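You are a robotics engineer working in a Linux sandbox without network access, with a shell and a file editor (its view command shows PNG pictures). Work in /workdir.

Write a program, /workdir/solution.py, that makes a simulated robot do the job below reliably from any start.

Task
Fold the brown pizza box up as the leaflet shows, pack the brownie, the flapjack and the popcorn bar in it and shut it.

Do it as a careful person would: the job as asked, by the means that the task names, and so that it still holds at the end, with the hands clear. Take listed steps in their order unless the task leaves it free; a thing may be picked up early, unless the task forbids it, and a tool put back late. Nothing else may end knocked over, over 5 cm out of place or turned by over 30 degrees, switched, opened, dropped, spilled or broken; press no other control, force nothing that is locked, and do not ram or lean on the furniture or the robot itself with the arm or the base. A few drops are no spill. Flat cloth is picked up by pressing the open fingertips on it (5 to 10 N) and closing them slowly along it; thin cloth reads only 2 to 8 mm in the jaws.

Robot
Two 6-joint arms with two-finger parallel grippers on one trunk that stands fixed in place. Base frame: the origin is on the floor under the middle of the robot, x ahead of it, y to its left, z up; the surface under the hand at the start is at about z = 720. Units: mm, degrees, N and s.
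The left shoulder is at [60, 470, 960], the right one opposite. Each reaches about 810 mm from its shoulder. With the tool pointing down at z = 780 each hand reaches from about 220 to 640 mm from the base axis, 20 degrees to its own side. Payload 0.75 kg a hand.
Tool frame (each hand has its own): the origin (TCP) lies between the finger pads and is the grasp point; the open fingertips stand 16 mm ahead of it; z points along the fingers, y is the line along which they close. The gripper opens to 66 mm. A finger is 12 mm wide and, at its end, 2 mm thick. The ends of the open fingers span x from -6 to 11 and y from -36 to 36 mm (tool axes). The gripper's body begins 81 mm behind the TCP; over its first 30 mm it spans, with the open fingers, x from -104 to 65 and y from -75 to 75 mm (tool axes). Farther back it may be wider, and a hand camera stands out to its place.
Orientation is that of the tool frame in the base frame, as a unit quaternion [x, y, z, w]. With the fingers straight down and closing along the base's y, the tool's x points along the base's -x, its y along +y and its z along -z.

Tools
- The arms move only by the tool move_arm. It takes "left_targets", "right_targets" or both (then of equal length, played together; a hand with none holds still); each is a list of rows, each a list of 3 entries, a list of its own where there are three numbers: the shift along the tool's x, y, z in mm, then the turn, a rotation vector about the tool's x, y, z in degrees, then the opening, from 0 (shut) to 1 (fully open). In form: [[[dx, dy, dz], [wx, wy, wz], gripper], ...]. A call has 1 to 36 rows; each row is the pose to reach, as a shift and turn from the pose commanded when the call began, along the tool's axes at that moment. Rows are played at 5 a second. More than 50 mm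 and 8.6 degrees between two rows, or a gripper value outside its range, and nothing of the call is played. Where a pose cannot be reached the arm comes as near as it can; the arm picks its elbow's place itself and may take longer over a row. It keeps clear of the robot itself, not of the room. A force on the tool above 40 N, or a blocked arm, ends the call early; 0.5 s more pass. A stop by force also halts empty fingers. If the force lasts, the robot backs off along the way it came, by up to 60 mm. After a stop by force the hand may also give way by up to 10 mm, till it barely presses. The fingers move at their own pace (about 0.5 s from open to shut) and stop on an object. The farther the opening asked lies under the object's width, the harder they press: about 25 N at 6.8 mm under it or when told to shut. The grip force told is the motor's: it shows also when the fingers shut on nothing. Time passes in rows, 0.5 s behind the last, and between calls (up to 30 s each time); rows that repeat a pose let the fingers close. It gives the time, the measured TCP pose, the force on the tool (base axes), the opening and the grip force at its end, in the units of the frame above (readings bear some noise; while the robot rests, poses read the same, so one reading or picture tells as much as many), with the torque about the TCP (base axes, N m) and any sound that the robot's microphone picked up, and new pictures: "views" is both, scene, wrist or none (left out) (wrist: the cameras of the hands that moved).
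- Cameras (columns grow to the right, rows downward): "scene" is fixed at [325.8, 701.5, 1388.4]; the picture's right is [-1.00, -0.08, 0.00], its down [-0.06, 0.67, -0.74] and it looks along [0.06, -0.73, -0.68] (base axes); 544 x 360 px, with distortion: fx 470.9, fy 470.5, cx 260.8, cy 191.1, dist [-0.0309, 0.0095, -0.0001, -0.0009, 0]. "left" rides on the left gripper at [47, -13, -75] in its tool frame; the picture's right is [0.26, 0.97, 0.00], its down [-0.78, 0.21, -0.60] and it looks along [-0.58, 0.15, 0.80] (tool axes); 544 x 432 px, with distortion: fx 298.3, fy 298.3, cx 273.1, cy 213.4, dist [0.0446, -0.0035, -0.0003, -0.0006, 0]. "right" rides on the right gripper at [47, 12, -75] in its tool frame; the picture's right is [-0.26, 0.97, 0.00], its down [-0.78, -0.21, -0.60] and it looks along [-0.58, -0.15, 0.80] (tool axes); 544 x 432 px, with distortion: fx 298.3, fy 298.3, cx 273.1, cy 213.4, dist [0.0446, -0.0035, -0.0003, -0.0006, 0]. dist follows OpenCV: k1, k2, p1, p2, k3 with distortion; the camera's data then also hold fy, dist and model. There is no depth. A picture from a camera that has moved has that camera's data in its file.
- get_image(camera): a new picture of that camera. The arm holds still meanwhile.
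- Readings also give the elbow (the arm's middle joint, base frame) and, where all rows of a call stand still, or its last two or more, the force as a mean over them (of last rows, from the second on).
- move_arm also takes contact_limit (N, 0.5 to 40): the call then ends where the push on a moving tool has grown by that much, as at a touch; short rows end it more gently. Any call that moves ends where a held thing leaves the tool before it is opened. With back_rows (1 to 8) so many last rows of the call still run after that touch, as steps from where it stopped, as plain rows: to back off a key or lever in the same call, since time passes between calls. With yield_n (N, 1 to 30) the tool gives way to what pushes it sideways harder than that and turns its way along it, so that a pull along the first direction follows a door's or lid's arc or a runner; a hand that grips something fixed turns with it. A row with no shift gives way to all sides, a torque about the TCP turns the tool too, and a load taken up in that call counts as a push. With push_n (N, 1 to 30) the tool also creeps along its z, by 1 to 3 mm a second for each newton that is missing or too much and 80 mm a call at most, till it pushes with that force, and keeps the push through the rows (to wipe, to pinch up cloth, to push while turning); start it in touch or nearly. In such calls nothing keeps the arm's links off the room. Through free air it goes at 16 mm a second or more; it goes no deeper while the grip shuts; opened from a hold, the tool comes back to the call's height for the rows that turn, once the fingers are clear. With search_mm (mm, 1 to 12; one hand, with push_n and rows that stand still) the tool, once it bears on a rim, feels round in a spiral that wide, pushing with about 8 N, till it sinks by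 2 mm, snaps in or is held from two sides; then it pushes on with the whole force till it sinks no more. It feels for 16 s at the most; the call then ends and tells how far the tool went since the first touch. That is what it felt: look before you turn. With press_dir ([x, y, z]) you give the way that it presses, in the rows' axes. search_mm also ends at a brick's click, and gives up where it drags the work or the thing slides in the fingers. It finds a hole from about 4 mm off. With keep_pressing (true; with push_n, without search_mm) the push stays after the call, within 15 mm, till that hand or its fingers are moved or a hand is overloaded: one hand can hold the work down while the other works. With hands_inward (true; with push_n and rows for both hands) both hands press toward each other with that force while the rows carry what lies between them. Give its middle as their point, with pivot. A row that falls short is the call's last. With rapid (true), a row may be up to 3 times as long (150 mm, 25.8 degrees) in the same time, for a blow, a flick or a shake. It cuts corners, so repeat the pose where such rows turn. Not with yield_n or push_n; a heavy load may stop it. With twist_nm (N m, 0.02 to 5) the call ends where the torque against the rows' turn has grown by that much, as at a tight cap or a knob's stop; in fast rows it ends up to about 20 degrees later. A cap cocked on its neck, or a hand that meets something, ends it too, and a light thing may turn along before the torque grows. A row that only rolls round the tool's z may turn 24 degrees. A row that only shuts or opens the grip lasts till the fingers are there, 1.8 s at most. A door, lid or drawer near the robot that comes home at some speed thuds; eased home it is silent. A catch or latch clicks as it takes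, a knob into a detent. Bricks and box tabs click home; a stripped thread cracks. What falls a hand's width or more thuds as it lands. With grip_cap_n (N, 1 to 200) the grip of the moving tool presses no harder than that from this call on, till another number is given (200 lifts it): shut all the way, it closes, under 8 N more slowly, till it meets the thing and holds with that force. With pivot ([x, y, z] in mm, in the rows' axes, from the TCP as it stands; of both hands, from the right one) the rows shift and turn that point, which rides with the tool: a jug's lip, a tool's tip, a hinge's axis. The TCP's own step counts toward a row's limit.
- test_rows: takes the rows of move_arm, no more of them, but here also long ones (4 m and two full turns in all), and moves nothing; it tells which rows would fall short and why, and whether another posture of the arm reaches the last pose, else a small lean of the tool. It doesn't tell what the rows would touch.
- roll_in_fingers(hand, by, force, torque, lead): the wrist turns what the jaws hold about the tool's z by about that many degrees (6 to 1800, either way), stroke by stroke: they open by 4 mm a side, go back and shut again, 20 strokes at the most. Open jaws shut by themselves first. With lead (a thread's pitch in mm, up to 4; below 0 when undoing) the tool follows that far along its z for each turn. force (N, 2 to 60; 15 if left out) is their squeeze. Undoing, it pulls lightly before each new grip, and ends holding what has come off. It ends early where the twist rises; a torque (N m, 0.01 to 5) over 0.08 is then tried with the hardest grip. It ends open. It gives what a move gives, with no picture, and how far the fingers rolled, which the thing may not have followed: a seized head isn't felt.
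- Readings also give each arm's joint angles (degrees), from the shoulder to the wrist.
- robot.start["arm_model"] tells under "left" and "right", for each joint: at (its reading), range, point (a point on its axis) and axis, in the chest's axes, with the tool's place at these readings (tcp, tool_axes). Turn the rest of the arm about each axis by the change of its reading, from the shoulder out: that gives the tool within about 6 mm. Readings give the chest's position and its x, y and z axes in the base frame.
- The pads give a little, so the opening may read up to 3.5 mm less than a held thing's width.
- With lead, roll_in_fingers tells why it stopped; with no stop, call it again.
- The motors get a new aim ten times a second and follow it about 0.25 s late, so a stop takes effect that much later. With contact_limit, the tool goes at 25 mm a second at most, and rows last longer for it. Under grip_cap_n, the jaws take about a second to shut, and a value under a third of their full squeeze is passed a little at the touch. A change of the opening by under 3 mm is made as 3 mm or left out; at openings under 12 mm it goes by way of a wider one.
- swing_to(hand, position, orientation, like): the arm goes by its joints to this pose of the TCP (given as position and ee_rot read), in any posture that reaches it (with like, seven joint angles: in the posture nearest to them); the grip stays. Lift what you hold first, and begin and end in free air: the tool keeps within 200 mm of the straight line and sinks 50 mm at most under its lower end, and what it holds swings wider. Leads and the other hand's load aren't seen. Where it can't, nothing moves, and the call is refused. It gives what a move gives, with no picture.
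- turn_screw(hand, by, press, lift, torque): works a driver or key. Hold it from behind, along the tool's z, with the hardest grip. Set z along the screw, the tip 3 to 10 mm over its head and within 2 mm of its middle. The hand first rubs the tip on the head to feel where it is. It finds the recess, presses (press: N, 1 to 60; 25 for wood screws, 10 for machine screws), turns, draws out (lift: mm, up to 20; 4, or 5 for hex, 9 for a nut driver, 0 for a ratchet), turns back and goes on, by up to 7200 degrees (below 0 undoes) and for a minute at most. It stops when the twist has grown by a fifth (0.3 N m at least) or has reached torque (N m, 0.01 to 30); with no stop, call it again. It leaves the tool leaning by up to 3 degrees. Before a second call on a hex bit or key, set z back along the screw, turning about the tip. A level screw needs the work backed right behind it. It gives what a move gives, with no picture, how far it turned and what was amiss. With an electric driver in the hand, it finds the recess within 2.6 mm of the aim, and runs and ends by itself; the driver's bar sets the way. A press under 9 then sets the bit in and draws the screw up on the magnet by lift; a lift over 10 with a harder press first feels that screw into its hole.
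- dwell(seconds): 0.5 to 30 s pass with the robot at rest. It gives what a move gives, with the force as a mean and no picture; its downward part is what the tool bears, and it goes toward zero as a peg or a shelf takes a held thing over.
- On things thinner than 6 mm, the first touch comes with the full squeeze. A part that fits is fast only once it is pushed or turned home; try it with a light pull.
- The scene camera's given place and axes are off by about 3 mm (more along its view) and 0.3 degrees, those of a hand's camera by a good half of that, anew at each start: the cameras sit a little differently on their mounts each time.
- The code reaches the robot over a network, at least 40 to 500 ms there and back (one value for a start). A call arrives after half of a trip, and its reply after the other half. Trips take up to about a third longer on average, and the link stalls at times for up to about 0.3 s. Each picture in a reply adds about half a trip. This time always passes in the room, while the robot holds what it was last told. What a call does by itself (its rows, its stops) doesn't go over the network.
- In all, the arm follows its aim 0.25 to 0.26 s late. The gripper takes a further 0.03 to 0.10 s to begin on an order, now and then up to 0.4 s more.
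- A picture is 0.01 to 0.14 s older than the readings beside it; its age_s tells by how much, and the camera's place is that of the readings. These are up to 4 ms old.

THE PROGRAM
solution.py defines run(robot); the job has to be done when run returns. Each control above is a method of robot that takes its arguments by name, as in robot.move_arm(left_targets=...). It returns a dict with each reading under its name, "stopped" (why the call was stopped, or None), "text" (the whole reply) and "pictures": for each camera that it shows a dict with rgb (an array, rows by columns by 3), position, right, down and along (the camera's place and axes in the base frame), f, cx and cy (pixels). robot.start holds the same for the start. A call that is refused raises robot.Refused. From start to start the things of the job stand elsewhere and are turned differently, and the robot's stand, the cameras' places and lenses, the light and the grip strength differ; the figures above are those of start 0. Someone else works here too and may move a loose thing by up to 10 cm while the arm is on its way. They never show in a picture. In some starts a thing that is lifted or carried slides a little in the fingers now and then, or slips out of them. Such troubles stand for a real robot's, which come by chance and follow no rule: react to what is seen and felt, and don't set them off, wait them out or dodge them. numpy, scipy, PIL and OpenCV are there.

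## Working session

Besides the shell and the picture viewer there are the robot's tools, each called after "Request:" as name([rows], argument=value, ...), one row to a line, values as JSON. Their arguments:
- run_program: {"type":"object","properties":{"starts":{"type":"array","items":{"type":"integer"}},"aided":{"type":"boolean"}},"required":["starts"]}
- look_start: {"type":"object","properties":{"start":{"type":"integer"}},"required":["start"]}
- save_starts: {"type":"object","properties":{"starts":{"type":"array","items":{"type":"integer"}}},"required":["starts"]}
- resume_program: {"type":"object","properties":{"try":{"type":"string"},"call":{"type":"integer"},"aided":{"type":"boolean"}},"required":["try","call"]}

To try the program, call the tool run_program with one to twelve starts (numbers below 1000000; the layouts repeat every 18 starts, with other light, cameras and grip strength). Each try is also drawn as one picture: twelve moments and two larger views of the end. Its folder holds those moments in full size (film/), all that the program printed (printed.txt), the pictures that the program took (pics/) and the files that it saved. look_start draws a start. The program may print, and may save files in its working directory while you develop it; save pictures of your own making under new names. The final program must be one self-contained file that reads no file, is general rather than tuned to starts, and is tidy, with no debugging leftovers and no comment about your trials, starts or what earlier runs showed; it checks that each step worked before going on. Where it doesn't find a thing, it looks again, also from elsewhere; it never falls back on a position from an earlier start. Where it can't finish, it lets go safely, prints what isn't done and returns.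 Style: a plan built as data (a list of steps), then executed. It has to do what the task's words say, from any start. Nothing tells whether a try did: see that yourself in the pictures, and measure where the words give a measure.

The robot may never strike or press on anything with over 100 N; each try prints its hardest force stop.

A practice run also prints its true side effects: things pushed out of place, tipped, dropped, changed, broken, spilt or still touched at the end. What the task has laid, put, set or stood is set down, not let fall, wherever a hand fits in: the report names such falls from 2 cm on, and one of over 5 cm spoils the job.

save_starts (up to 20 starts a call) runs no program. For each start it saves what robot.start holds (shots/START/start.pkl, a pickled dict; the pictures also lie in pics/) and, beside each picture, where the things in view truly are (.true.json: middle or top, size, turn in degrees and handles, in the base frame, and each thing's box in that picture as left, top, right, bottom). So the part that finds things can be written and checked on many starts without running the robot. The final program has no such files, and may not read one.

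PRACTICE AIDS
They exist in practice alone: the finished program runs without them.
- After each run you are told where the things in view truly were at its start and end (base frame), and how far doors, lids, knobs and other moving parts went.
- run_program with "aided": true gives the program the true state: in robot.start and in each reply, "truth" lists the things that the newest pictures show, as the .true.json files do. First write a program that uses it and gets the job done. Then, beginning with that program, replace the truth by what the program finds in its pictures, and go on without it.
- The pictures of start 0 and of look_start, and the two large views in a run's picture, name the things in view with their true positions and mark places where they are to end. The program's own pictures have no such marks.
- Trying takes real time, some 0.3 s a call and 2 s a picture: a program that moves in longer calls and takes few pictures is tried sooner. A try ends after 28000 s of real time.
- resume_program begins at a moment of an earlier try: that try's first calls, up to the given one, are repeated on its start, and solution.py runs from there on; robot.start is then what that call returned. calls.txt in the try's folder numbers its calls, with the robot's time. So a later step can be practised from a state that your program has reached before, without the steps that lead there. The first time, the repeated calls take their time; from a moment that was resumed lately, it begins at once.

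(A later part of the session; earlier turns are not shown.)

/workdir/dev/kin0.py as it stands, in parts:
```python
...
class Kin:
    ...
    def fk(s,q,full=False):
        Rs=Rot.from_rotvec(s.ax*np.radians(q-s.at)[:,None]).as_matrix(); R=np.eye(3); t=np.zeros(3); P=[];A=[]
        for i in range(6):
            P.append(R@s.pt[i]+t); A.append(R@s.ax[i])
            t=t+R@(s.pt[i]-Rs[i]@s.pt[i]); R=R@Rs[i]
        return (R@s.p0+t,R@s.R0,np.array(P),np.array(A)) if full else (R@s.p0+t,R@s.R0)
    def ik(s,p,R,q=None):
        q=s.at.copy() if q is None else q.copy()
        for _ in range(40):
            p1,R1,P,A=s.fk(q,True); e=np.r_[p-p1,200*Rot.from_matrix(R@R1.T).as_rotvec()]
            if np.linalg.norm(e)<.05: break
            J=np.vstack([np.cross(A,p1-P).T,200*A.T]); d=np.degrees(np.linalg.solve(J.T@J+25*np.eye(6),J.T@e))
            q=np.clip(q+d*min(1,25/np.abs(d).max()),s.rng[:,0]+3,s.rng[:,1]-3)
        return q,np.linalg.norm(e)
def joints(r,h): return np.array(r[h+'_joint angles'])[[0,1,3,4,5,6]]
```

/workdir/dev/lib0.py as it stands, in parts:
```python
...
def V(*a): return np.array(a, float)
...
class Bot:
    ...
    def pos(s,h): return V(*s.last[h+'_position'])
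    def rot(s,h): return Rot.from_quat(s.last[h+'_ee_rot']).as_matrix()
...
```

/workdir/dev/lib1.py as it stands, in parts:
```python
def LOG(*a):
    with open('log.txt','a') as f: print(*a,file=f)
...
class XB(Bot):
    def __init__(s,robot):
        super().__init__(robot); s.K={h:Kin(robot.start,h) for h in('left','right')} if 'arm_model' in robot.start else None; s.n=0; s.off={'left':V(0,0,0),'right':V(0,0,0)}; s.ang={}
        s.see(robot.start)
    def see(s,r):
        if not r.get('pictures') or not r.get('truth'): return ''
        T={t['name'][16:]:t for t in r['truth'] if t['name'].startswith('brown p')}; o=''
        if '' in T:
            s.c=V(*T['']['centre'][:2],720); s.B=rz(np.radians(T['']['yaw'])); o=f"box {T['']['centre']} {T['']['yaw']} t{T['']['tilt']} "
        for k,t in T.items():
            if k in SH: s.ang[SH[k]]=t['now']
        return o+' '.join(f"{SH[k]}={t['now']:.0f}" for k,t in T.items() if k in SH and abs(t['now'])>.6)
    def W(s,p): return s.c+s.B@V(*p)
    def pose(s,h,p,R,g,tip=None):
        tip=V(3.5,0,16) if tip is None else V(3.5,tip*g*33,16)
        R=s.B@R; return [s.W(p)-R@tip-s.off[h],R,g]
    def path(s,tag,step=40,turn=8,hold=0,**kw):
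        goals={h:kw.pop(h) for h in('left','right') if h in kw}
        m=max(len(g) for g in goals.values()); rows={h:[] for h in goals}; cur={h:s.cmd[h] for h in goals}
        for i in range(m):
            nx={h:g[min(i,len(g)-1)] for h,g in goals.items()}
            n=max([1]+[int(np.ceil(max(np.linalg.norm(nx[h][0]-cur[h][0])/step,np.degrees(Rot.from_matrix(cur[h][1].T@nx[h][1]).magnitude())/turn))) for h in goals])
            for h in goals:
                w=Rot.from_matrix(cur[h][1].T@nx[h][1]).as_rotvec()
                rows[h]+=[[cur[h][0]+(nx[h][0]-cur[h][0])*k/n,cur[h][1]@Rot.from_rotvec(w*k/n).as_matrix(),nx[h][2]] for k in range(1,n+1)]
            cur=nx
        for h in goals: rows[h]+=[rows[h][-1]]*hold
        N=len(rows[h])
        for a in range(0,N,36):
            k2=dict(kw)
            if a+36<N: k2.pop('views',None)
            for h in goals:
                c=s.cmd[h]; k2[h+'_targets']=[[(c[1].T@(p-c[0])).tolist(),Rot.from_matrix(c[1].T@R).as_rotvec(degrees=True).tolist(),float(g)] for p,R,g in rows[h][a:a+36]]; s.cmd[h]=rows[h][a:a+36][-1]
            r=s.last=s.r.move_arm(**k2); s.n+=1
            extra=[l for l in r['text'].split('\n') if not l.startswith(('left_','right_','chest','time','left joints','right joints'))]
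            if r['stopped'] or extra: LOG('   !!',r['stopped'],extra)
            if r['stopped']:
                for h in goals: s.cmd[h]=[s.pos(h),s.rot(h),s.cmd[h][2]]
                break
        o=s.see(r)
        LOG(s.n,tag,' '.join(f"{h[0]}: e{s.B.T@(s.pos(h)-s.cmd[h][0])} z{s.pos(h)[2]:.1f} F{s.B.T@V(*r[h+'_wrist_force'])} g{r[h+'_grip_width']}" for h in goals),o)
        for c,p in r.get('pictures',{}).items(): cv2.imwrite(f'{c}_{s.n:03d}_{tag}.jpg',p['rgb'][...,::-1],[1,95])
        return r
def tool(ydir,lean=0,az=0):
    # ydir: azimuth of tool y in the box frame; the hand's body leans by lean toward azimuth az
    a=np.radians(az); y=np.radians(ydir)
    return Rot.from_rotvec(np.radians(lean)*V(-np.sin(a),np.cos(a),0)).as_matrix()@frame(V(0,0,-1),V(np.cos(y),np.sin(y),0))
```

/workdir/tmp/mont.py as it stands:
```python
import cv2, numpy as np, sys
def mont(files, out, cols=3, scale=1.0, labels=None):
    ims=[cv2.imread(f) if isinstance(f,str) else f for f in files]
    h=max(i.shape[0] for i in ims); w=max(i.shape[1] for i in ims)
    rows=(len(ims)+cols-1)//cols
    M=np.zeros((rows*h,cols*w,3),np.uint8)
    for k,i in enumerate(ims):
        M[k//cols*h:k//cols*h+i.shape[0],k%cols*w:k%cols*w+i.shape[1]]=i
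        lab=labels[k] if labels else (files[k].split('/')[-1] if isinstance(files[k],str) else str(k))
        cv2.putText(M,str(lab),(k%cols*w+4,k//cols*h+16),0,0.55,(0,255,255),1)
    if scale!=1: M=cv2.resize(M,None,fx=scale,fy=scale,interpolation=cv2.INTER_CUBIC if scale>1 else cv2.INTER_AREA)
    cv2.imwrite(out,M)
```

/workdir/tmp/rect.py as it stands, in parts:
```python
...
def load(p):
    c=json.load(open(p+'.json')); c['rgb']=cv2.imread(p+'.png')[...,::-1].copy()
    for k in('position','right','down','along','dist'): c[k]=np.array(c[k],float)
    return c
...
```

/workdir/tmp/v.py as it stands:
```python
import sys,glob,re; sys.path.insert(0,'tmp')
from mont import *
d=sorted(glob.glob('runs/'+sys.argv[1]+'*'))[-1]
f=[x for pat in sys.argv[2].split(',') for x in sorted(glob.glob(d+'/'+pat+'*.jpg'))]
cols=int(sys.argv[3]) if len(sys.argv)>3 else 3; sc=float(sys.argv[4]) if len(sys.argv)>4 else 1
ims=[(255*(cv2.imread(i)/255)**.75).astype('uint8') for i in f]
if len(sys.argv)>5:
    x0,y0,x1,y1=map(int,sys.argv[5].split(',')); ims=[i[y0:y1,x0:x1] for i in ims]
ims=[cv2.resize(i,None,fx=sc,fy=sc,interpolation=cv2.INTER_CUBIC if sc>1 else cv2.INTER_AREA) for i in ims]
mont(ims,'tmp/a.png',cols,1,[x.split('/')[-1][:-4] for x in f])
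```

View /workdir/tmp/a.png

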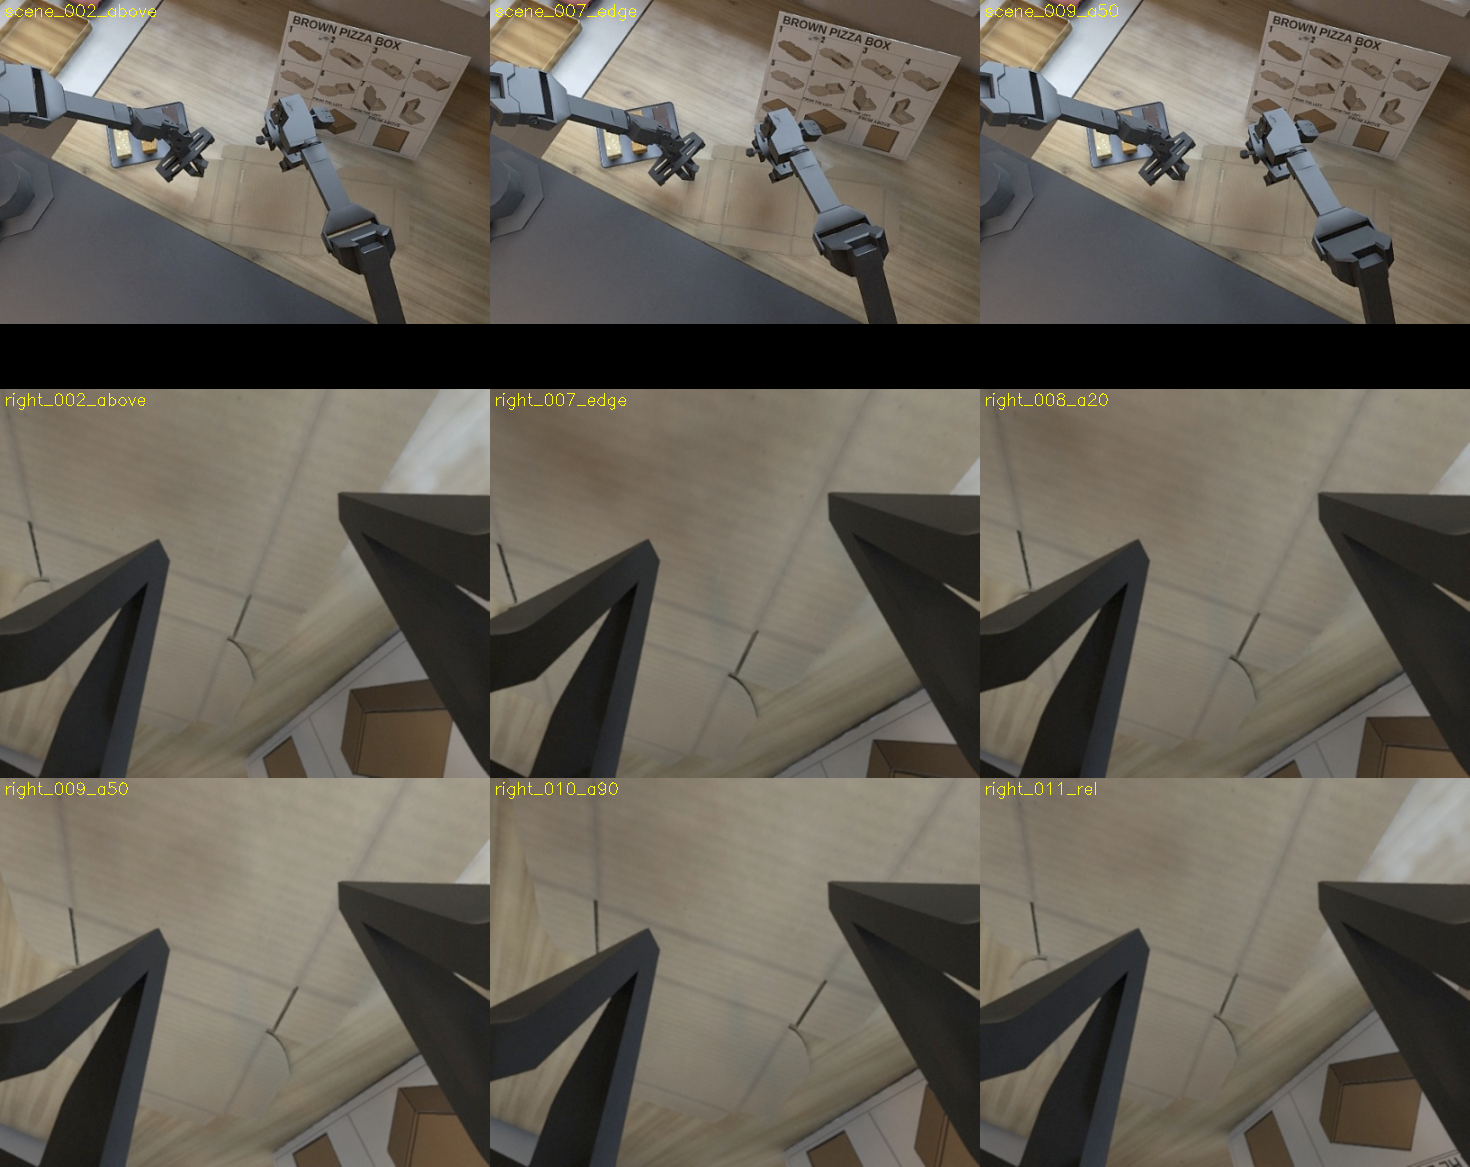

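```bash
cd /workdir && cat > tmp/j.py <<'E'
for f in('lib0','kin0'): exec(open(f'dev/{f}.py').read())
np.set_printoptions(precision=2)
for h in('left','right'):
  acc=[]
  for st in range(18):
    K=Kin(pickle.load(open(f'shots/{st}/start.pkl','rb')),h); p,R,P,A=K.fk(np.zeros(6),True); acc.append(np.vstack([p,R*100,P,A]))
  print(h,np.mean(acc,0).round(2).tolist(),np.std(acc,0).max())
for st in(0,12,3):
    L=pickle.load(open(f'runs/003_start{st}/log.pkl','rb'))
    for h in('right','left'):
        K=Kin(L[0],h); E=[];T=[]
        for r in L[1:]:
            if r['cmd'][0]!=h: continue
            q=joints(r,h); qc,e=K.ik(r['cmd'][1],r['cmd'][2],q); p,R,P,A=K.fk(q,True)
            if q[2]<35: continue
            J=np.vstack([np.cross(A,p-P).T/1000,A.T]); T.append(J.T@np.r_[r[h+'_mean force'],r[h+'_torque']]); E.append(q-qc)
        E=np.array(E);T=np.array(T)
        fit=[np.polyfit(T[:,i],E[:,i],1) for i in range(6)]
        print(st,h,'kp',np.array([57.3/f[0] for f in fit]).round(),'bias',np.array([f[1] for f in fit]),'res',np.array([np.std(E[:,i]-np.polyval(fit[i],T[:,i])) for i in range(6)]),'|T|',np.percentile(np.abs(T),75,axis=0))
        if st==12 and h=='right': print(np.c_[E,T])
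E
python3 tmp/j.py; MUJOCO_GL=osmesa python3 -c "
import mujoco
m=mujoco.MjModel.from_xml_string('<mujoco><worldbody><geom size=\"1\"/></worldbody></mujoco>'); r=mujoco.Renderer(m); print('ok')" 2>&1 | tail -1;  MUJOCO_GL=egl python3 -c "
import mujoco
m=mujoco.MjModel.from_xml_string('<mujoco><worldbody><geom size=\"1\"/></worldbody></mujoco>'); r=mujoco.Renderer(m); print('ok')" 2>&1 | tail -1
```

```text
left [[119.48, 470.01, 1759.74], [100.0, 0.08, -0.08], [-0.08, 100.0, 0.0], [0.08, -0.0, 100.0], [60.0, 470.0, 911.99], [60.0, 470.0, 960.0], [119.56, 470.0, 1260.01], [119.57, 470.0, 1460.0], [119.56, 470.0, 1560.0], [119.55, 470.01, 1664.74], [0.0, 0.0, -1.0], [-0.0, 1.0, 0.0], [-0.0, 1.0, -0.0], [-0.0, -0.0, -1.0], [0.0, 1.0, -0.0], [0.0, -0.0, -1.0]] 0.09004083343314755
right [[119.47, -470.0, 1759.75], [100.0, -0.08, -0.08], [0.08, 100.0, -0.0], [0.08, 0.0, 100.0], [60.0, -470.0, 911.93], [60.0, -470.0, 960.0], [119.55, -469.99, 1260.01], [119.56, -470.01, 1460.0], [119.55, -470.0, 1560.0], [119.54, -470.02, 1664.74], [0.0, 0.0, 1.0], [-0.0, 1.0, 0.0], [-0.0, 1.0, -0.0], [-0.0, 0.0, 1.0], [0.0, 1.0, 0.0], [-0.0, 0.0, 1.0]] 0.05404711336953478
0 right kp [  165.  -256.   451.    40. -4106.    14.] bias [-0.    0.41 -0.09  0.26  0.01 -0.13] res [0.21 0.46 0.31 0.3  0.22 0.27] |T| [0.54 0.87 2.83 0.08 1.87 0.14]
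0 left kp [-476. -248.  638. -139. 2743.   22.] bias [-0.02  0.78 -0.07 -0.46  0.19  0.21] res [0.22 0.58 0.58 0.14 0.41 0.18] |T| [0.65 1.16 3.61 0.14 3.03 0.13]
12 right kp [ 461. -304. 3809.   69.  638.   17.] bias [ 0.01  0.41 -0.25  0.15  0.13 -0.15] res [0.22 0.44 0.23 0.19 0.22 0.29] |T| [0.55 0.81 2.78 0.27 2.34 0.13]
[[-0.12  0.42 -0.16  0.75 -0.32  0.14 -0.12 -0.42 -2.37  0.28 -1.76  0.12]
 [-0.22 -0.3  -0.6  -0.01  0.18 -0.81 -0.04 -0.91 -1.33 -0.08 -0.47 -0.15]
 [-0.18 -0.15 -0.21  0.19  0.27  0.45 -1.45  0.65  2.64  0.25  2.38  0.11]
 [ 0.09  0.65 -0.14  0.41 -0.24 -0.85 -0.55  0.25 -2.33  0.09 -1.64 -0.13]
 [-0.02 -0.27 -0.54  0.19  0.63  0.03  0.61  0.88  2.78 -0.03  2.18 -0.09]
 [-0.24  0.64 -0.58  0.24  0.23  0.17 -0.24  0.29 -2.29  0.1  -1.5   0.18]
 [-0.25  0.51 -0.36  0.36  0.43 -0.87 -0.46  0.81 -1.88 -0.06 -1.08 -0.12]
 [ 0.26  0.83 -0.4   0.49  0.03  0.16  0.18  0.15 -2.65  0.27 -1.79  0.13]
 [ 0.25  0.96 -0.35  0.19 -0.08  0.49  0.54 -0.24 -3.21  0.17 -2.6   0.05]
 [ 0.02  0.59  0.05 -0.17 -0.26  0.15 -0.12 -0.08 -2.87 -0.02 -2.34  0.11]
 [ 0.47  0.42 -0.09  0.13 -0.13  0.65  0.15  0.24 -2.35  0.23 -1.59  0.13]
 [-0.33 -0.43  0.18 -0.07  0.05 -0.43  0.02  1.31  3.46 -0.28  2.69 -0.12]
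 [ 0.12  0.72 -0.27  0.26  0.04 -0.27 -1.    0.78 -1.89  0.28 -1.59  0.07]]
12 left kp [  474.  -166.   445.   331. -1459.    23.] bias [-0.04  0.82 -0.14 -0.72  0.15  0.22] res [0.17 0.71 0.53 0.15 0.33 0.16] |T| [0.74 1.47 3.8  0.07 3.26 0.1 ]
3 right kp [ 407.  -45.  427.  132. 3296.   20.] bias [ 0.03  0.7  -0.09  0.09  0.02 -0.03] res [0.18 0.31 0.25 0.18 0.29 0.22] |T| [0.65 0.49 3.12 0.28 2.19 0.13]
3 left kp [-4912.  -106.  1048.   939.   991.    23.] bias [ 0.    1.24 -0.56 -0.75  0.44  0.21] res [0.27 0.38 0.24 0.21 0.18 0.2 ] |T| [0.84 0.95 3.28 0.21 2.79 0.12]
AttributeError: 'NoneType' object has no attribute 'glGetError'
AttributeError: 'NoneType' object has no attribute 'eglQueryString'
```

```bash
cd /workdir && cat > dev/kin0.py <<'E'
def rx(a): c,s=np.cos(a),np.sin(a); return np.array([[1,0,0],[0,c,-s],[0,s,c]])
def ry(a): c,s=np.cos(a),np.sin(a); return np.array([[c,0,s],[0,1,0],[-s,0,c]])
def rz(a): c,s=np.cos(a),np.sin(a); return np.array([[c,-s,0],[s,c,0],[0,0,1]])
SHO={'left':V(60,470,960),'right':V(60,-470,960)}
UP=V(59.55,0,300); FORE=300.; HAND=199.75
QLO=np.radians([-172,-100,20,-172,8,-172]); QHI=np.radians([172,69,170,172,123,172])
def fk(h,q,full=False):
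    R1=rz(q[0]); R2=R1@ry(q[1]); R3=R2@ry(q[2]); R4=R3@rz(q[3]); R5=R4@ry(q[4]); R=R5@rz(q[5])
    S=SHO[h]; E=S+R2@UP; W=E+FORE*R3[:,2]; p=W+HAND*R[:,2]
    if full: return p,R,np.array([S,S,E,W,W,W]),np.array([R1[:,2],R1[:,1],R1[:,1],R3[:,2],R4[:,1],R[:,2]])
    return p,R
def ik(h,p,R):
    w=p-HAND*R[:,2]-SHO[h]; d=np.linalg.norm(w); a=np.linalg.norm(UP); be=np.arctan2(UP[0],UP[2])
    bend=np.arccos(np.clip((d*d-a*a-FORE**2)/(2*a*FORE),-1,1))
    q1=np.arctan2(w[1],w[0]); q2=np.arctan2(np.hypot(w[0],w[1]),w[2])-np.arctan2(FORE*np.sin(bend),a+FORE*np.cos(bend))-be; q3=bend+be
    M=(rz(q1)@ry(q2+q3)).T@R
    return V(q1,q2,q3,np.arctan2(M[1,2],M[0,2]),np.arccos(np.clip(M[2,2],-1,1)),np.arctan2(M[2,1],-M[2,0]))
def okq(q): return bool(np.all(q>=QLO)&np.all(q<=QHI))
def jac(h,q,pt=None):
    p,R,P,A=fk(h,q,True); p=p if pt is None else p+R@pt
    return np.vstack([np.cross(A,p-P).T,A.T])
def joints(r,h):
    q=np.radians(np.array(r[h+'_joint angles'])[[0,1,3,4,5,6]])*(V(-1,1,1,-1,1,-1) if h=='left' else 1)
    p,R=fk(h,q); J=jac(h,q); e=np.r_[(V(*r[h+'_position'])-p)/.1,Rot.from_matrix(Rot.from_quat(r[h+'_ee_rot']).as_matrix()@R.T).as_rotvec()/7e-4]
    J=J/np.r_[[.1]*3,[7e-4]*3][:,None]
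    return q+np.linalg.solve(J.T@J+np.eye(6)/6e-4**2,J.T@e)
E
python3 - <<'E'
s=open('dev/lib1.py').read()
s=s.replace("s.K={h:Kin(robot.start,h) for h in('left','right')} if 'arm_model' in robot.start else None; ","")
s=s.replace("        N=len(rows[h])\n","""        N=len(rows[h])
        for h in goals:
            for p,R,g in rows[h]:
                if not okq(ik(h,p,R)): raise Exception(f'unreachable {tag} {h} {p} {np.degrees(ik(h,p,R))}')
""")
s=s.replace("s.n+=1\n","s.n+=1\n            with open('log.pkl','ab') as f: pickle.dump(dict(r,tag=tag,cmd={h:list(s.cmd[h]) for h in s.cmd},moved=list(goals)),f)\n")
open('dev/lib1.py','w').write(s)
E
cat > tmp/dry.py <<'E'
import sys,os,pickle,runpy,numpy as np
from scipy.spatial.transform import Rotation as Rot
import json
st=sys.argv[1]
class Mock:
    class Refused(Exception): pass
    def __init__(s):
        s.start=pickle.load(open(f'/workdir/shots/{st}/start.pkl','rb')); s.start['truth']=[t for c in('scene','left','right') for t in json.load(open(f'/workdir/shots/{st}/pics/000_{c}.true.json'))['things']]
        s.s={k:v for k,v in s.start.items() if k not in('pictures','truth')}; s.s['text']='time'; s.rows=0; s.calls=0
    def move_arm(s,**k):
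        for h in('left','right'):
            if h+'_targets' in k:
                d,w,g=k[h+'_targets'][-1]; R=Rot.from_quat(s.s[h+'_ee_rot']); n=len(k[h+'_targets'])
                s.s[h+'_position']=list(s.s[h+'_position']+R.apply(d)); s.s[h+'_ee_rot']=(R*Rot.from_rotvec(w,degrees=True)).as_quat(); s.s[h+'_grip_width']=66*g
                q=np.degrees(M['ik'](h,np.array(s.s[h+'_position']),Rot.from_quat(s.s[h+'_ee_rot']).as_matrix()))*([-1,1,1,-1,1,-1] if h=='left' else 1); s.s[h+'_joint angles']=np.insert(q,2,0)
        s.rows+=n; s.calls+=1
        return dict(s.s,pictures={})
os.makedirs('/tmp/dry',exist_ok=True); os.chdir('/tmp/dry'); os.system('rm -f /tmp/dry/*')
M=runpy.run_path('/workdir/solution.py'); m=Mock(); M['run'](m); print('dry ok',m.calls,'calls',m.rows/5,'s')
E
cat > dev/e3.py <<'E'
def run(robot):
    b=XB(robot); b.off={'left':V(0,0,-6),'right':V(-1,1,1.5)}
    RL=tool(0,32,-80); RR=tool(180,22,135)
    L=lambda *p: b.pose('left',p,RL,0.0)
    R=lambda *p: b.pose('right',p,RR,1.0,1)
    b.path('above',right=[R(-100,70,120)],left=[L(10,-120,120)])
    rng=np.random.default_rng(0); q0={h:ik(h,*b.cmd[h][:2]) for h in b.cmd}
    for k in range(6):
        sg=np.radians(2.)*rng.choice([-1,1],6)
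        for f in(1,-1): b.path('id',step=12,turn=2,hold=k%3*2,**{h:[[*fk(h,q0[h]+f*sg),b.cmd[h][2]]] for h in q0})
    b.path('above',right=[R(-145,70,20)],left=[L(10,-60,25)],views='both',hold=2)
    for z in(5,0,-5,-10,-15):
        b.path('down',right=[R(-145,70,max(z,-5))],left=[L(10,-60,z)],step=5,hold=2)
    b.path('edge',right=[R(-128,70,-3)],step=4,hold=2,views='both')
    arc=lambda a,r: R(-86.5-r*np.cos(np.radians(a)),70,r*np.sin(np.radians(a))+min(a,6))
    b.path('a20',right=[arc(a,40) for a in(5,10,15,20)],step=4,hold=2,views='both')
    b.path('a50',right=[arc(a,40) for a in(30,40,50)],step=4,hold=2,views='both')
    b.path('a90',right=[arc(a,36) for a in(60,70,80,90)],step=4,hold=2,views='both')
    b.path('rel',right=[R(-145,70,38)],step=6,hold=2,views='both')
    b.path('wait',right=[R(-145,70,38)],hold=25,views='both')
    b.path('a120',right=[R(-100,70,25)]+[arc(a,33) for a in(90,105,120)],step=5,hold=2,views='both')
    b.path('rel',right=[R(-145,70,30)],step=6,hold=2,views='both')
    b.path('a150',right=[R(-100,70,25)]+[arc(a,33) for a in(90,105,120,135,150)],step=5,hold=2,views='both')
    b.path('rel',right=[arc(120,33),R(-145,70,30)],step=6,hold=2,views='both')
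    b.path('wait',right=[R(-145,70,38)],hold=30,views='both')
E
cat dev/lib0.py dev/kin0.py dev/lib1.py dev/e3.py > solution.py; python3 tmp/dry.py 0 2>&1 | tail -1
```

```text
dry ok 30 calls 61.4 s
```

Request:
run_program(starts=[0], aided=true)

```text
start 0: the program ran to its end; ended at 83 s after 30 calls; force stops 0; side effects: bake box is still touched; picture: runs/005_start0/film.png
truly, at the start (base frame, mm): brown pizza box middle [369.0, -119.0, 721.0], turned -165.0 degrees; brownie middle [451.0, 268.0, 736.0], turned -119.0 degrees; brown pizza box inside top [370.0, -121.0, 723.0], turned -165.0 degrees; flapjack middle [511.0, 232.0, 736.0], turned -123.0 degrees; popcorn bar middle [571.0, 196.0, 736.0], turned -120.0 degrees; brown pizza box front wall middle [339.0, -7.0, 721.0], turned to -0.0 degrees (shut 90.0, open 0.0); brown pizza box wall top middle [331.0, 20.0, 721.0], turned to -0.0 degrees (shut 90.0, open 0.0); brown pizza box right side middle [262.0, -149.0, 721.0], turned to 0.0 degrees (shut 90.0, open 0.0); brown pizza box right front ear middle [231.0, -35.0, 721.0], turned to -0.0 degrees (shut 90.0, open 0.0); brown pizza box inner wall middle [324.0, 46.0, 721.0], turned to 0.0 degrees (shut 90.0, open 0.0); brown pizza box left side middle [477.0, -90.0, 721.0], turned to 0.0 degrees (shut 90.0, open 0.0); brown pizza box left front ear middle [445.0, 23.0, 721.0], turned to -0.0 degrees (shut 90.0, open 0.0); brown pizza box back wall middle [400.0, -231.0, 721.0], turned to -0.0 degrees (shut 90.0, open 0.0); brown pizza box right back ear middle [293.0, -260.0, 721.0], turned to 0.0 degrees (shut 90.0, open 0.0); brown pizza box left back ear middle [507.0, -202.0, 721.0], turned to 0.0 degrees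 (shut 90.0, open 0.0); small baking tray middle [511.0, 232.0, 723.0], turned -121.0 degrees
truly, at the end (base frame, mm): brown pizza box middle [369.0, -133.0, 721.0], turned -168.0 degrees; brownie middle [451.0, 268.0, 736.0], turned -119.0 degrees; brown pizza box inside top [369.0, -135.0, 723.0], turned -168.0 degrees; flapjack middle [511.0, 232.0, 736.0], turned -123.0 degrees; popcorn bar middle [571.0, 196.0, 736.0], turned -120.0 degrees; brown pizza box front wall middle [345.0, -19.0, 722.0], turned to 0.0 degrees (shut 90.0, open 0.0); brown pizza box left back ear middle [501.0, -224.0, 722.0], turned to 0.0 degrees (shut 90.0, open 0.0); brown pizza box wall top middle [340.0, 8.0, 722.0], turned to -0.0 degrees (shut 90.0, open 0.0); brown pizza box left side middle [477.0, -111.0, 722.0], turned to 0.2 degrees (shut 90.0, open 0.0); brown pizza box inner wall middle [334.0, 35.0, 722.0], turned to -0.0 degrees (shut 90.0, open 0.0); brown pizza box right front ear middle [236.0, -41.0, 722.0], turned to 0.0 degrees (shut 90.0, open 0.0); brown pizza box right side middle [260.0, -156.0, 722.0], turned to 0.1 degrees (shut 90.0, open 0.0); brown pizza box back wall middle [392.0, -247.0, 721.0], turned to 0.0 degrees (shut 90.0, open 0.0); brown pizza box left front ear middle [454.0, 4.0, 722.0], turned to 0.0 degrees (shut 90.0, open 0.0); brown pizza box left lid wing middle [514.0, -339.0, 722.0], turned to 0.1 degrees (shut 90.0, open 0.0); leaflet middle [692.0, -143.0, 853.0], turned -100.0 degrees
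truly, parts that move: brown pizza box front wall turns from 90 (shut) to 0 (open) degrees: -0 at the start, -0 to -0 on the way, 0 at the end; brown pizza box wall top turns from 90 (shut) to 0 (open) degrees: -0 at the start, -0 to -0 on the way, -0 at the end; brown pizza box right side turns from 90 (shut) to 0 (open) degrees: 0 at the start, 0 to 0.1 on the way, 0.1 at the end; brown pizza box right front ear turns from 90 (shut) to 0 (open) degrees: -0 at the start, -0 to -0 on the way, 0 at the end; brown pizza box inner wall turns from 90 (shut) to 0 (open) degrees: 0 at the start, 0 to 0 on the way, -0 at the end; brown pizza box left side turns from 90 (shut) to 0 (open) degrees: 0 at the start, 0 to 0.2 on the way, 0.2 at the end; brown pizza box left front ear turns from 90 (shut) to 0 (open) degrees: -0 at the start, -0 to -0 on the way, 0 at the end; brown pizza box back wall turns from 90 (shut) to 0 (open) degrees: -0 at the start, -0 to -0 on the way, 0 at the end
```

```bash
cd /workdir; grep -v ' id ' runs/005*/log.txt; python3 tmp/v.py 005 'scene_02[035],right_02[0-5]' 3 0.9
```

```text
1 above l: e[-2.  -0.5  0.8] z858.5 F[ 1.7 -4.6  2.1] g0.0 r: e[ 3.3 -1.5  2.2] z863.3 F[11.9  3.1  0.3] g66.0 
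14 above l: e[-3.9 -1.1  3.3] z766.0 F[-0.8 -2.9  3.3] g0.0 r: e[0.5 0.4 1.8] z762.9 F[15.1  3.6  3.6] g66.0 box [369.0, -119.0, 721.0] -165.0 t0 
15 down l: e[-3.4 -2.8  0.6] z743.3 F[ 4.2 -8.   4.7] g0.0 r: e[ 0.3 -0.7  1.1] z747.2 F[13.3  3.1  3.5] g66.0 
16 down l: e[-3.5 -1.7  2.7] z740.4 F[ 2.8 -9.   5.1] g0.0 r: e[-0.2 -0.8  4.9] z746.0 F[17.7  5.7  7.7] g65.1 
17 down l: e[-4.2  1.1  7.2] z739.9 F[  2.4 -10.4   8.8] g0.0 r: e[-0.7 -0.7  9.7] z745.8 F[19.4  5.4 11.2] g64.2 
18 down l: e[-5.   4.  12.2] z739.9 F[  2.7 -11.1  12.3] g0.0 r: e[-0.8 -0.7  9.6] z745.7 F[18.3  6.2 11.8] g64.2 
19 down l: e[-5.6  6.4 16.9] z739.6 F[  3.7 -11.   15.3] g0.0 r: e[-0.9 -0.7  9.6] z745.7 F[16.8  5.8 11.5] g64.2 
20 edge r: e[-10.6   0.2   7.2] z745.3 F[-17.6  -2.6   3.4] g66.0 box [373.0, -128.0, 721.0] -165.0 t0 
21 a20 r: e[  1.3  -1.  -10.2] z750.6 F[-13.8  -3.4  -5.4] g66.0 box [368.0, -133.0, 721.0] -168.0 t0 
22 a50 r: e[ 2.6 -3.4 -8.5] z769.3 F[-11.4  -3.5  -4.6] g66.0 box [368.0, -133.0, 721.0] -168.0 t0 
23 a90 r: e[ 0.3  0.4 -6.7] z776.4 F[-11.   -2.7  -5.5] g66.0 box [368.0, -133.0, 721.0] -168.0 t0 
24 rel r: e[ 2.6 -6.8  1.9] z781.0 F[13.3  3.2  2.5] g66.0 box [368.0, -133.0, 721.0] -168.0 t0 
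25 wait r: e[ 2.  -6.2  1.6] z780.7 F[10.7  2.   1.3] g66.0 box [368.0, -133.0, 721.0] -168.0 t0 
26 a120 r: e[-0.2 -0.3 -5.7] z770.0 F[-10.3  -2.6  -3. ] g66.0 box [368.0, -133.0, 721.0] -168.0 t0 
27 rel r: e[ 2.  -5.8  1.7] z772.8 F[13.7  3.1  2.7] g66.0 box [368.0, -133.0, 721.0] -168.0 t0 
28 a150 r: e[ 0.6 -0.  -5.4] z758.2 F[-9.4 -2.4 -5.2] g66.0 box [369.0, -133.0, 721.0] -168.0 t0 
29 rel r: e[ 2.5 -5.   1.9] z773.0 F[14.3  2.7  2.1] g66.0 box [369.0, -133.0, 721.0] -168.0 t0 
30 wait r: e[ 3.4 -4.5 -3.7] z775.4 F[ 5.4  1.4 -0.8] g66.0 box [369.0, -133.0, 721.0] -168.0 t0 
```

View /workdir/tmp/a.png

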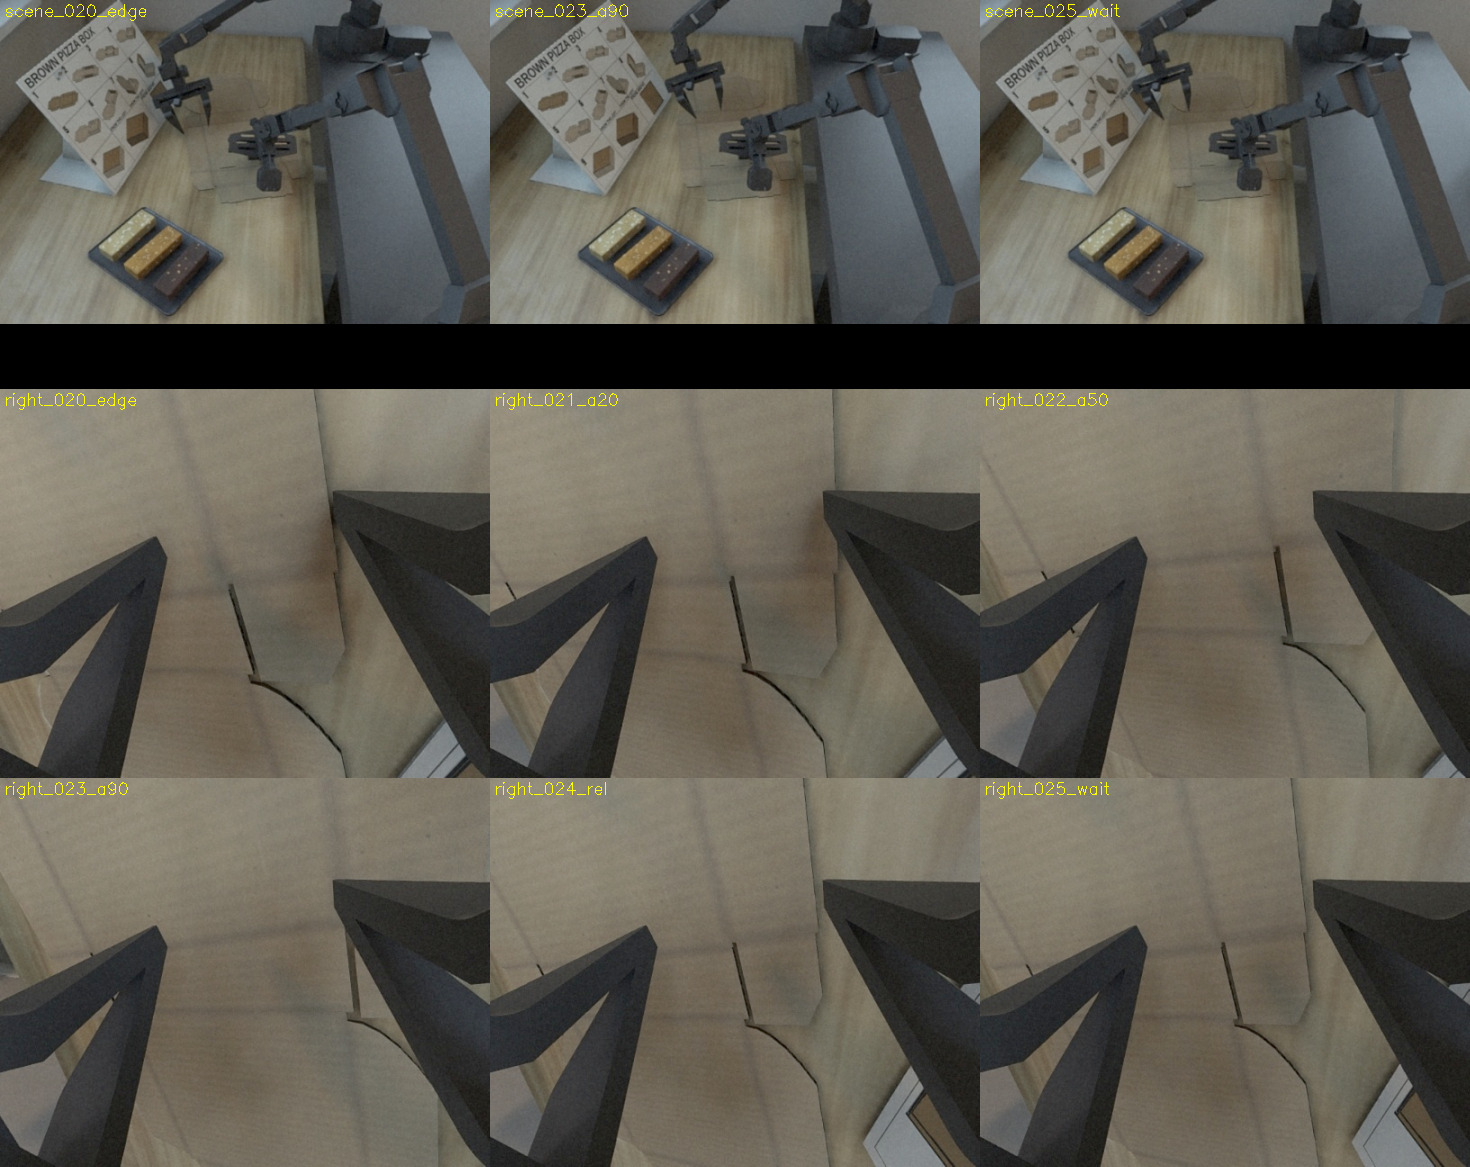

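```bash
cd /workdir && cat > tmp/j.py <<'E'
for f in('lib0','kin0'): exec(open(f'dev/{f}.py').read())
np.set_printoptions(precision=2)
def loadall(p):
    L=[]
    with open(p,'rb') as f:
        while 1:
            try: L.append(pickle.load(f))
            except EOFError: return L
L=loadall('runs/005_start0/log.pkl')
for h in('right','left'):
    pq=None
    for r in L[:19 if h=='left' else 26]:
        q=joints(r,h); qc=ik(h,*r['cmd'][h][:2])
        if pq is not None: print(h[0],r['tag'].ljust(5),np.degrees(qc-pq).round(1),np.degrees(q-qc),r[h+'_wrist_force'],r[h+'_torque'])
        pq=qc
E
python3 tmp/j.py | sed 's/  */ /g' | awk 'NR<7 || (NR>12 && NR<22) || (NR>25&&NR<32) || NR>37'
```

```text
r id [ 2. 2. 2. -2. -2. -2.] [-0.12 -0.3 -0.59 0.57 0.07 0.28] [1.8, -0.6, 2.8] [0.01, 0.12, -0.11]
r id [-4. -4. -4. 4. 4. 4.] [ 0.27 1.38 0.01 0.29 0.45 -0.44] [0.0, -0.1, -5.1] [-0.01, -0.14, 0.04]
r id [0. 0. 0. 0. 0. 0.] [ 0.27 1.26 -0.03 0.5 0.44 -0.44] [4.3, 3.4, -4.2] [-0.11, 0.02, 0.04]
r id [ 4. 4. 4. -4. -4. -4.] [-0.22 -0.1 -0.86 0.47 0.58 0.09] [-0.6, 0.6, 2.8] [0.0, 0.12, -0.09]
r id [0. 0. 0. 4. 4. 4.] [-0.16 -0.03 -0.41 0.09 0.12 -0.51] [-1.8, -1.4, 1.9] [0.02, -0.14, 0.07]
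r id [-4. -4. -4. -4. -4. -4.] [ 0.23 1.18 0.4 0.75 0.06 -0.01] [1.1, 1.2, -4.6] [0.01, 0.12, -0.09]
r above [ 0.9 17.5 -19.9 1.8 -3.1 0.5] [-0.23 -0.2 0.22 0.58 0.17 -0.56] [-13.7, -7.4, 3.6] [-0.04, -0.1, 0.06]
r down [ 0. 1.7 -0.3 0.1 -1.3 -0.4] [-0.13 0.16 -0.37 0.58 0.55 -0.15] [-12.1, -6.4, 3.5] [-0.07, 0.05, 0.02]
r down [ 0. 0.6 -0.2 0. -0.4 -0.1] [-0.14 -0.2 -0.4 0.59 0.84 -0.04] [-15.6, -10.1, 7.7] [-0.02, -0.2, -0.09]
r down [ 0. 0.6 -0.2 0. -0.4 -0.1] [-0.17 -0.54 -0.68 0.56 1.47 0.11] [-17.3, -10.2, 11.2] [-0.09, -0.25, -0.13]
r down [0. 0. 0. 0. 0. 0.] [-0.17 -0.51 -0.71 0.56 1.51 0.11] [-16.1, -10.7, 11.8] [-0.09, -0.27, -0.14]
r down [0. 0. 0. 0. 0. 0.] [-0.18 -0.51 -0.72 0.56 1.5 0.11] [-14.7, -9.9, 11.5] [-0.08, -0.28, -0.11]
r edge [ 0.4 -4.6 9. 0.4 -4.3 -1.1] [-0.57 0.07 -1.72 0.84 -0.02 -0.14] [16.3, 7.1, 3.4] [-0.03, -0.19, -0.01]
r a20 [-0.9 -3.6 2.6 -0.3 1.2 -0.5] [-0.11 1.64 -0.92 0.67 0.17 -0.37] [12.8, 6.2, -5.4] [0.02, -0.09, 0.03]
r a50 [-0.5 -7.3 11.3 0.9 -4.4 0.8] [ 0.22 1.27 -0.44 0.65 0.04 -0.82] [10.4, 5.8, -4.6] [-0.06, 0.06, 0.09]
l id [ 2. 2. 2. -2. -2. -2.] [-0.19 -0.36 -0.45 0.69 0.19 -0.11] [0.4, 0.3, 2.3] [-0.04, -0.07, -0.09]
l id [-4. -4. -4. 4. 4. 4.] [ 0.4 1.13 0.62 0.89 -0.22 -0.9 ] [0.3, 0.4, -5.5] [-0.08, 0.08, 0.12]
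l id [ 0. 0. -0. -0. 0. 0.] [ 0.39 1.1 0.56 0.91 -0.18 -0.88] [0.2, 0.0, -4.7] [-0.06, 0.04, 0.08]
l id [ 4. 4. 4. -4. -4. -4.] [-0.22 -0.27 -0.65 0.68 0.41 -0.5 ] [-1.6, 1.0, 2.1] [-0.11, -0.06, 0.03]
l id [0. 0. 0. 4. 4. 4.] [-0.17 -0.21 -0.45 1.11 0.19 -0.82] [1.3, -0.3, 2.1] [-0.08, -0.04, -0.01]
l id [-4. -4. -4. -4. -4. -4.] [0.38 1.23 0.34 0.52 0.4 0.13] [1.4, 1.0, -4.6] [0.09, 0.06, -0.06]
l above [ 0.1 17.9 -17.7 3.5 -6.3 -0.8] [ 0.28 -0.42 0.04 1.14 0.45 -0.59] [0.0, 3.0, 3.3] [0.06, 0.04, -0.04]
l down [ 0. 2.6 -0.5 -0.8 -2.1 0.8] [ 0.27 -0.3 0.33 1.36 0.29 -1.32] [-6.1, 6.6, 4.7] [0.11, 0.1, 0.03]
l down [ 0. 0.7 -0.2 -0.2 -0.5 0.2] [ 0.27 -0.43 0.19 1.28 0.41 -1.07] [-5.0, 8.0, 5.1] [0.09, 0.12, 0.05]
l down [ 0. 0.7 -0.2 -0.2 -0.5 0.2] [ 0.27 -0.76 0.06 1.29 0.19 -1.12] [-5.0, 9.4, 8.8] [0.16, 0.05, 0.04]
l down [ 0. 0.7 -0.2 -0.2 -0.5 0.3] [ 0.27 -1.12 -0.15 1.37 0.12 -1.18] [-5.5, 10.0, 12.3] [0.11, 0.09, 0.03]
l down [ 0. 0.7 -0.2 -0.3 -0.5 0.3] [ 0.27 -1.48 -0.28 1.36 0.03 -1.1 ] [-6.4, 9.7, 15.3] [0.12, 0.09, -0.02]
```

```bash
cd /workdir
python3 - <<'E'
s=open('dev/lib1.py').read()
a=s.index("    def pose(s"); b=s.index("def tool(")
s=s[:a]+'''    def pose(s,h,p,R,g,tip=0,F=(0,0,0)):
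        tip=V(3.5,tip*g*33,16)
        R=s.B@R; return [s.W(p)-R@tip-s.off[h],R,g,s.B@V(*F)]
    def command(s,h,p,R,F,tag):
        q=ik(h,p,R)
        if not okq(q): raise Exception(f'unreachable {tag} {h} {p} {np.degrees(q)}')
        s.sg[h]=np.clip(s.sg[h]+(q-s.qd[h])/np.radians(.15),-1,1); s.qd[h]=q
        return fk(h,q-BIAS+s.sg[h]*BAND+jac(h,q,V(3.5,0,16))[:3].T@F/1000/KP)
    def path(s,tag,step=35,turn=6.5,hold=0,**kw):
        goals={h:kw.pop(h) for h in('left','right') if h in kw}
        m=max(len(g) for g in goals.values()); rows={h:[] for h in goals}; cur={h:s.want[h] for h in goals}
        for i in range(m):
            nx={h:g[min(i,len(g)-1)] for h,g in goals.items()}
            n=max([1]+[int(np.ceil(max(np.linalg.norm(nx[h][0]-cur[h][0])/step,np.linalg.norm(nx[h][3]-cur[h][3])/4,np.degrees(Rot.from_matrix(cur[h][1].T@nx[h][1]).magnitude())/turn))) for h in goals])
            for h in goals:
                w=Rot.from_matrix(cur[h][1].T@nx[h][1]).as_rotvec()
                rows[h]+=[[cur[h][0]+(nx[h][0]-cur[h][0])*k/n,cur[h][1]@Rot.from_rotvec(w*k/n).as_matrix(),cur[h][2]+(nx[h][2]-cur[h][2])*k/n,cur[h][3]+(nx[h][3]-cur[h][3])*k/n] for k in range(1,n+1)]
            cur=nx
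        for h in goals:
            s.want[h]=cur[h]; rows[h]+=[rows[h][-1]]*hold
            rows[h]=[[*s.command(h,p,R,F,tag),min(1,max(0,g))] for p,R,g,F in rows[h]]
        N=len(rows[h])
        for a in range(0,N,36):
            k2=dict(kw)
            if a+36<N: k2.pop('views',None)
            for h in goals:
                c=s.cmd[h]; k2[h+'_targets']=[[(c[1].T@(p-c[0])).tolist(),Rot.from_matrix(c[1].T@R).as_rotvec(degrees=True).tolist(),float(g)] for p,R,g in rows[h][a:a+36]]; s.cmd[h]=rows[h][a:a+36][-1]
            r=s.last=s.r.move_arm(**k2); s.n+=1
            with open('log.pkl','ab') as f: pickle.dump(dict(r,tag=tag,cmd={h:list(s.cmd[h]) for h in s.cmd},moved=list(goals)),f)
            extra=[l for l in r['text'].split('\\n') if not l.startswith(('left_','right_','chest','time','left joints','right joints'))]
            if r['stopped'] or extra: LOG('   !!',r['stopped'],extra)
            if r['stopped']:
                for h in goals: s.cmd[h]=[s.pos(h),s.rot(h),s.cmd[h][2]]
                break
        o=s.see(r)
        LOG(s.n,tag,' '.join(f"{h[0]}: e{s.B.T@(s.pos(h)-s.want[h][0])} F{(s.B.T@V(*r[h+'_wrist_force'])).round()} g{r[h+'_grip_width']}" for h in goals),o)
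        for c,p in r.get('pictures',{}).items(): cv2.imwrite(f'{c}_{s.n:03d}_{tag}.jpg',p['rgb'][...,::-1],[1,95])
        return r
BAND=np.radians([.22,.65,.45,.15,.15,.35]); BIAS=np.radians([0,.45,-.15,.6,.25,-.35]); KP=V(200,380,300,110,55,15)
'''+s[b:]
s=s.replace("s.see(robot.start)\n","s.see(robot.start)\n        s.want={h:s.cmd[h]+[V(0,0,0)] for h in s.cmd}; s.qd={h:joints(s.last,h) for h in s.cmd}; s.sg={h:np.zeros(6) for h in s.cmd}\n")
open('dev/lib1.py','w').write(s)
E
cat > dev/e3.py <<'E'
def run(robot):
    b=XB(robot); b.off={'left':V(0,0,-4),'right':V(-1,1,1.5)}
    RL=tool(0,38,-75); RR=tool(180,25,130); v=50
    L=lambda *p,F=(0,0,0): b.pose('left',p,RL,0.0,0,F)
    R=lambda *p,F=(0,0,0): b.pose('right',p,RR,1.0,1,F)
    b.path('above',right=[R(-100,v,120)],left=[L(30,-120,120)])
    b.path('above',right=[R(-145,v,20)],left=[L(45,-10,25)])
    b.path('down',right=[R(-145,v,1),R(-145,v,1,F=(0,0,-2))],left=[L(45,-10,3),L(45,-10,3,F=(0,0,-18))],step=6,hold=2,views='both')
    b.path('edge',right=[R(-135,v,1,F=(0,0,-2)),R(-135,v,1,F=(9,0,-2))],step=4,hold=2,views='both')
    def arc(a,r,f=0): c,s=np.cos(np.radians(a)),np.sin(np.radians(a)); return R(-86.5-r*c,v,r*s+1,F=(f*c+s*f/3,0,-f*s+c*f/3))
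    b.path('a10',right=[arc(a,48,9) for a in(0,5,10)],step=2,hold=2,views='both')
    b.path('a25',right=[arc(a,48,8) for a in(15,20,25)],step=3,hold=2,views='both')
    b.path('a50',right=[arc(a,46,6) for a in(30,40,50)],step=4,hold=2,views='both')
    b.path('a90',right=[arc(a,36) for a in(60,70,80,90)],step=4,hold=2,views='both')
    b.path('rel',right=[R(-145,v,38)],step=6,hold=2,views='both')
    b.path('wait',right=[R(-145,v,38)],hold=25,views='both')
    b.path('a120',right=[R(-100,v,25)]+[arc(a,33) for a in(90,105,120)],step=5,hold=2,views='both')
    b.path('rel',right=[R(-145,v,30)],step=6,hold=2,views='both')
    b.path('a150',right=[R(-100,v,25)]+[arc(a,33) for a in(90,105,120,135,150)],step=5,hold=2,views='both')
    b.path('rel',right=[arc(120,33),R(-145,v,30)],step=6,hold=2,views='both')
    b.path('wait',right=[R(-145,v,38)],hold=30,views='both')
E
cat dev/lib0.py dev/kin0.py dev/lib1.py dev/e3.py > solution.py; python3 tmp/dry.py 0 2>&1 | tail -1
```

```text
Exception: unreachable above left [303.5   0.4 854.5] [ -63.4   24.6  106.2   10.5   11.4 -178. ]
```

```bash
cd /workdir && sed -i 's/RL=tool(0,38,-75)/RL=tool(180,38,-75)/; s/L(30,-120,120)/L(30,-80,100)/' dev/e3.py && cat dev/lib0.py dev/kin0.py dev/lib1.py dev/e3.py > solution.py; python3 tmp/dry.py 0 2>&1 | tail -1
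```

```text
dry ok 15 calls 44.4 s
```

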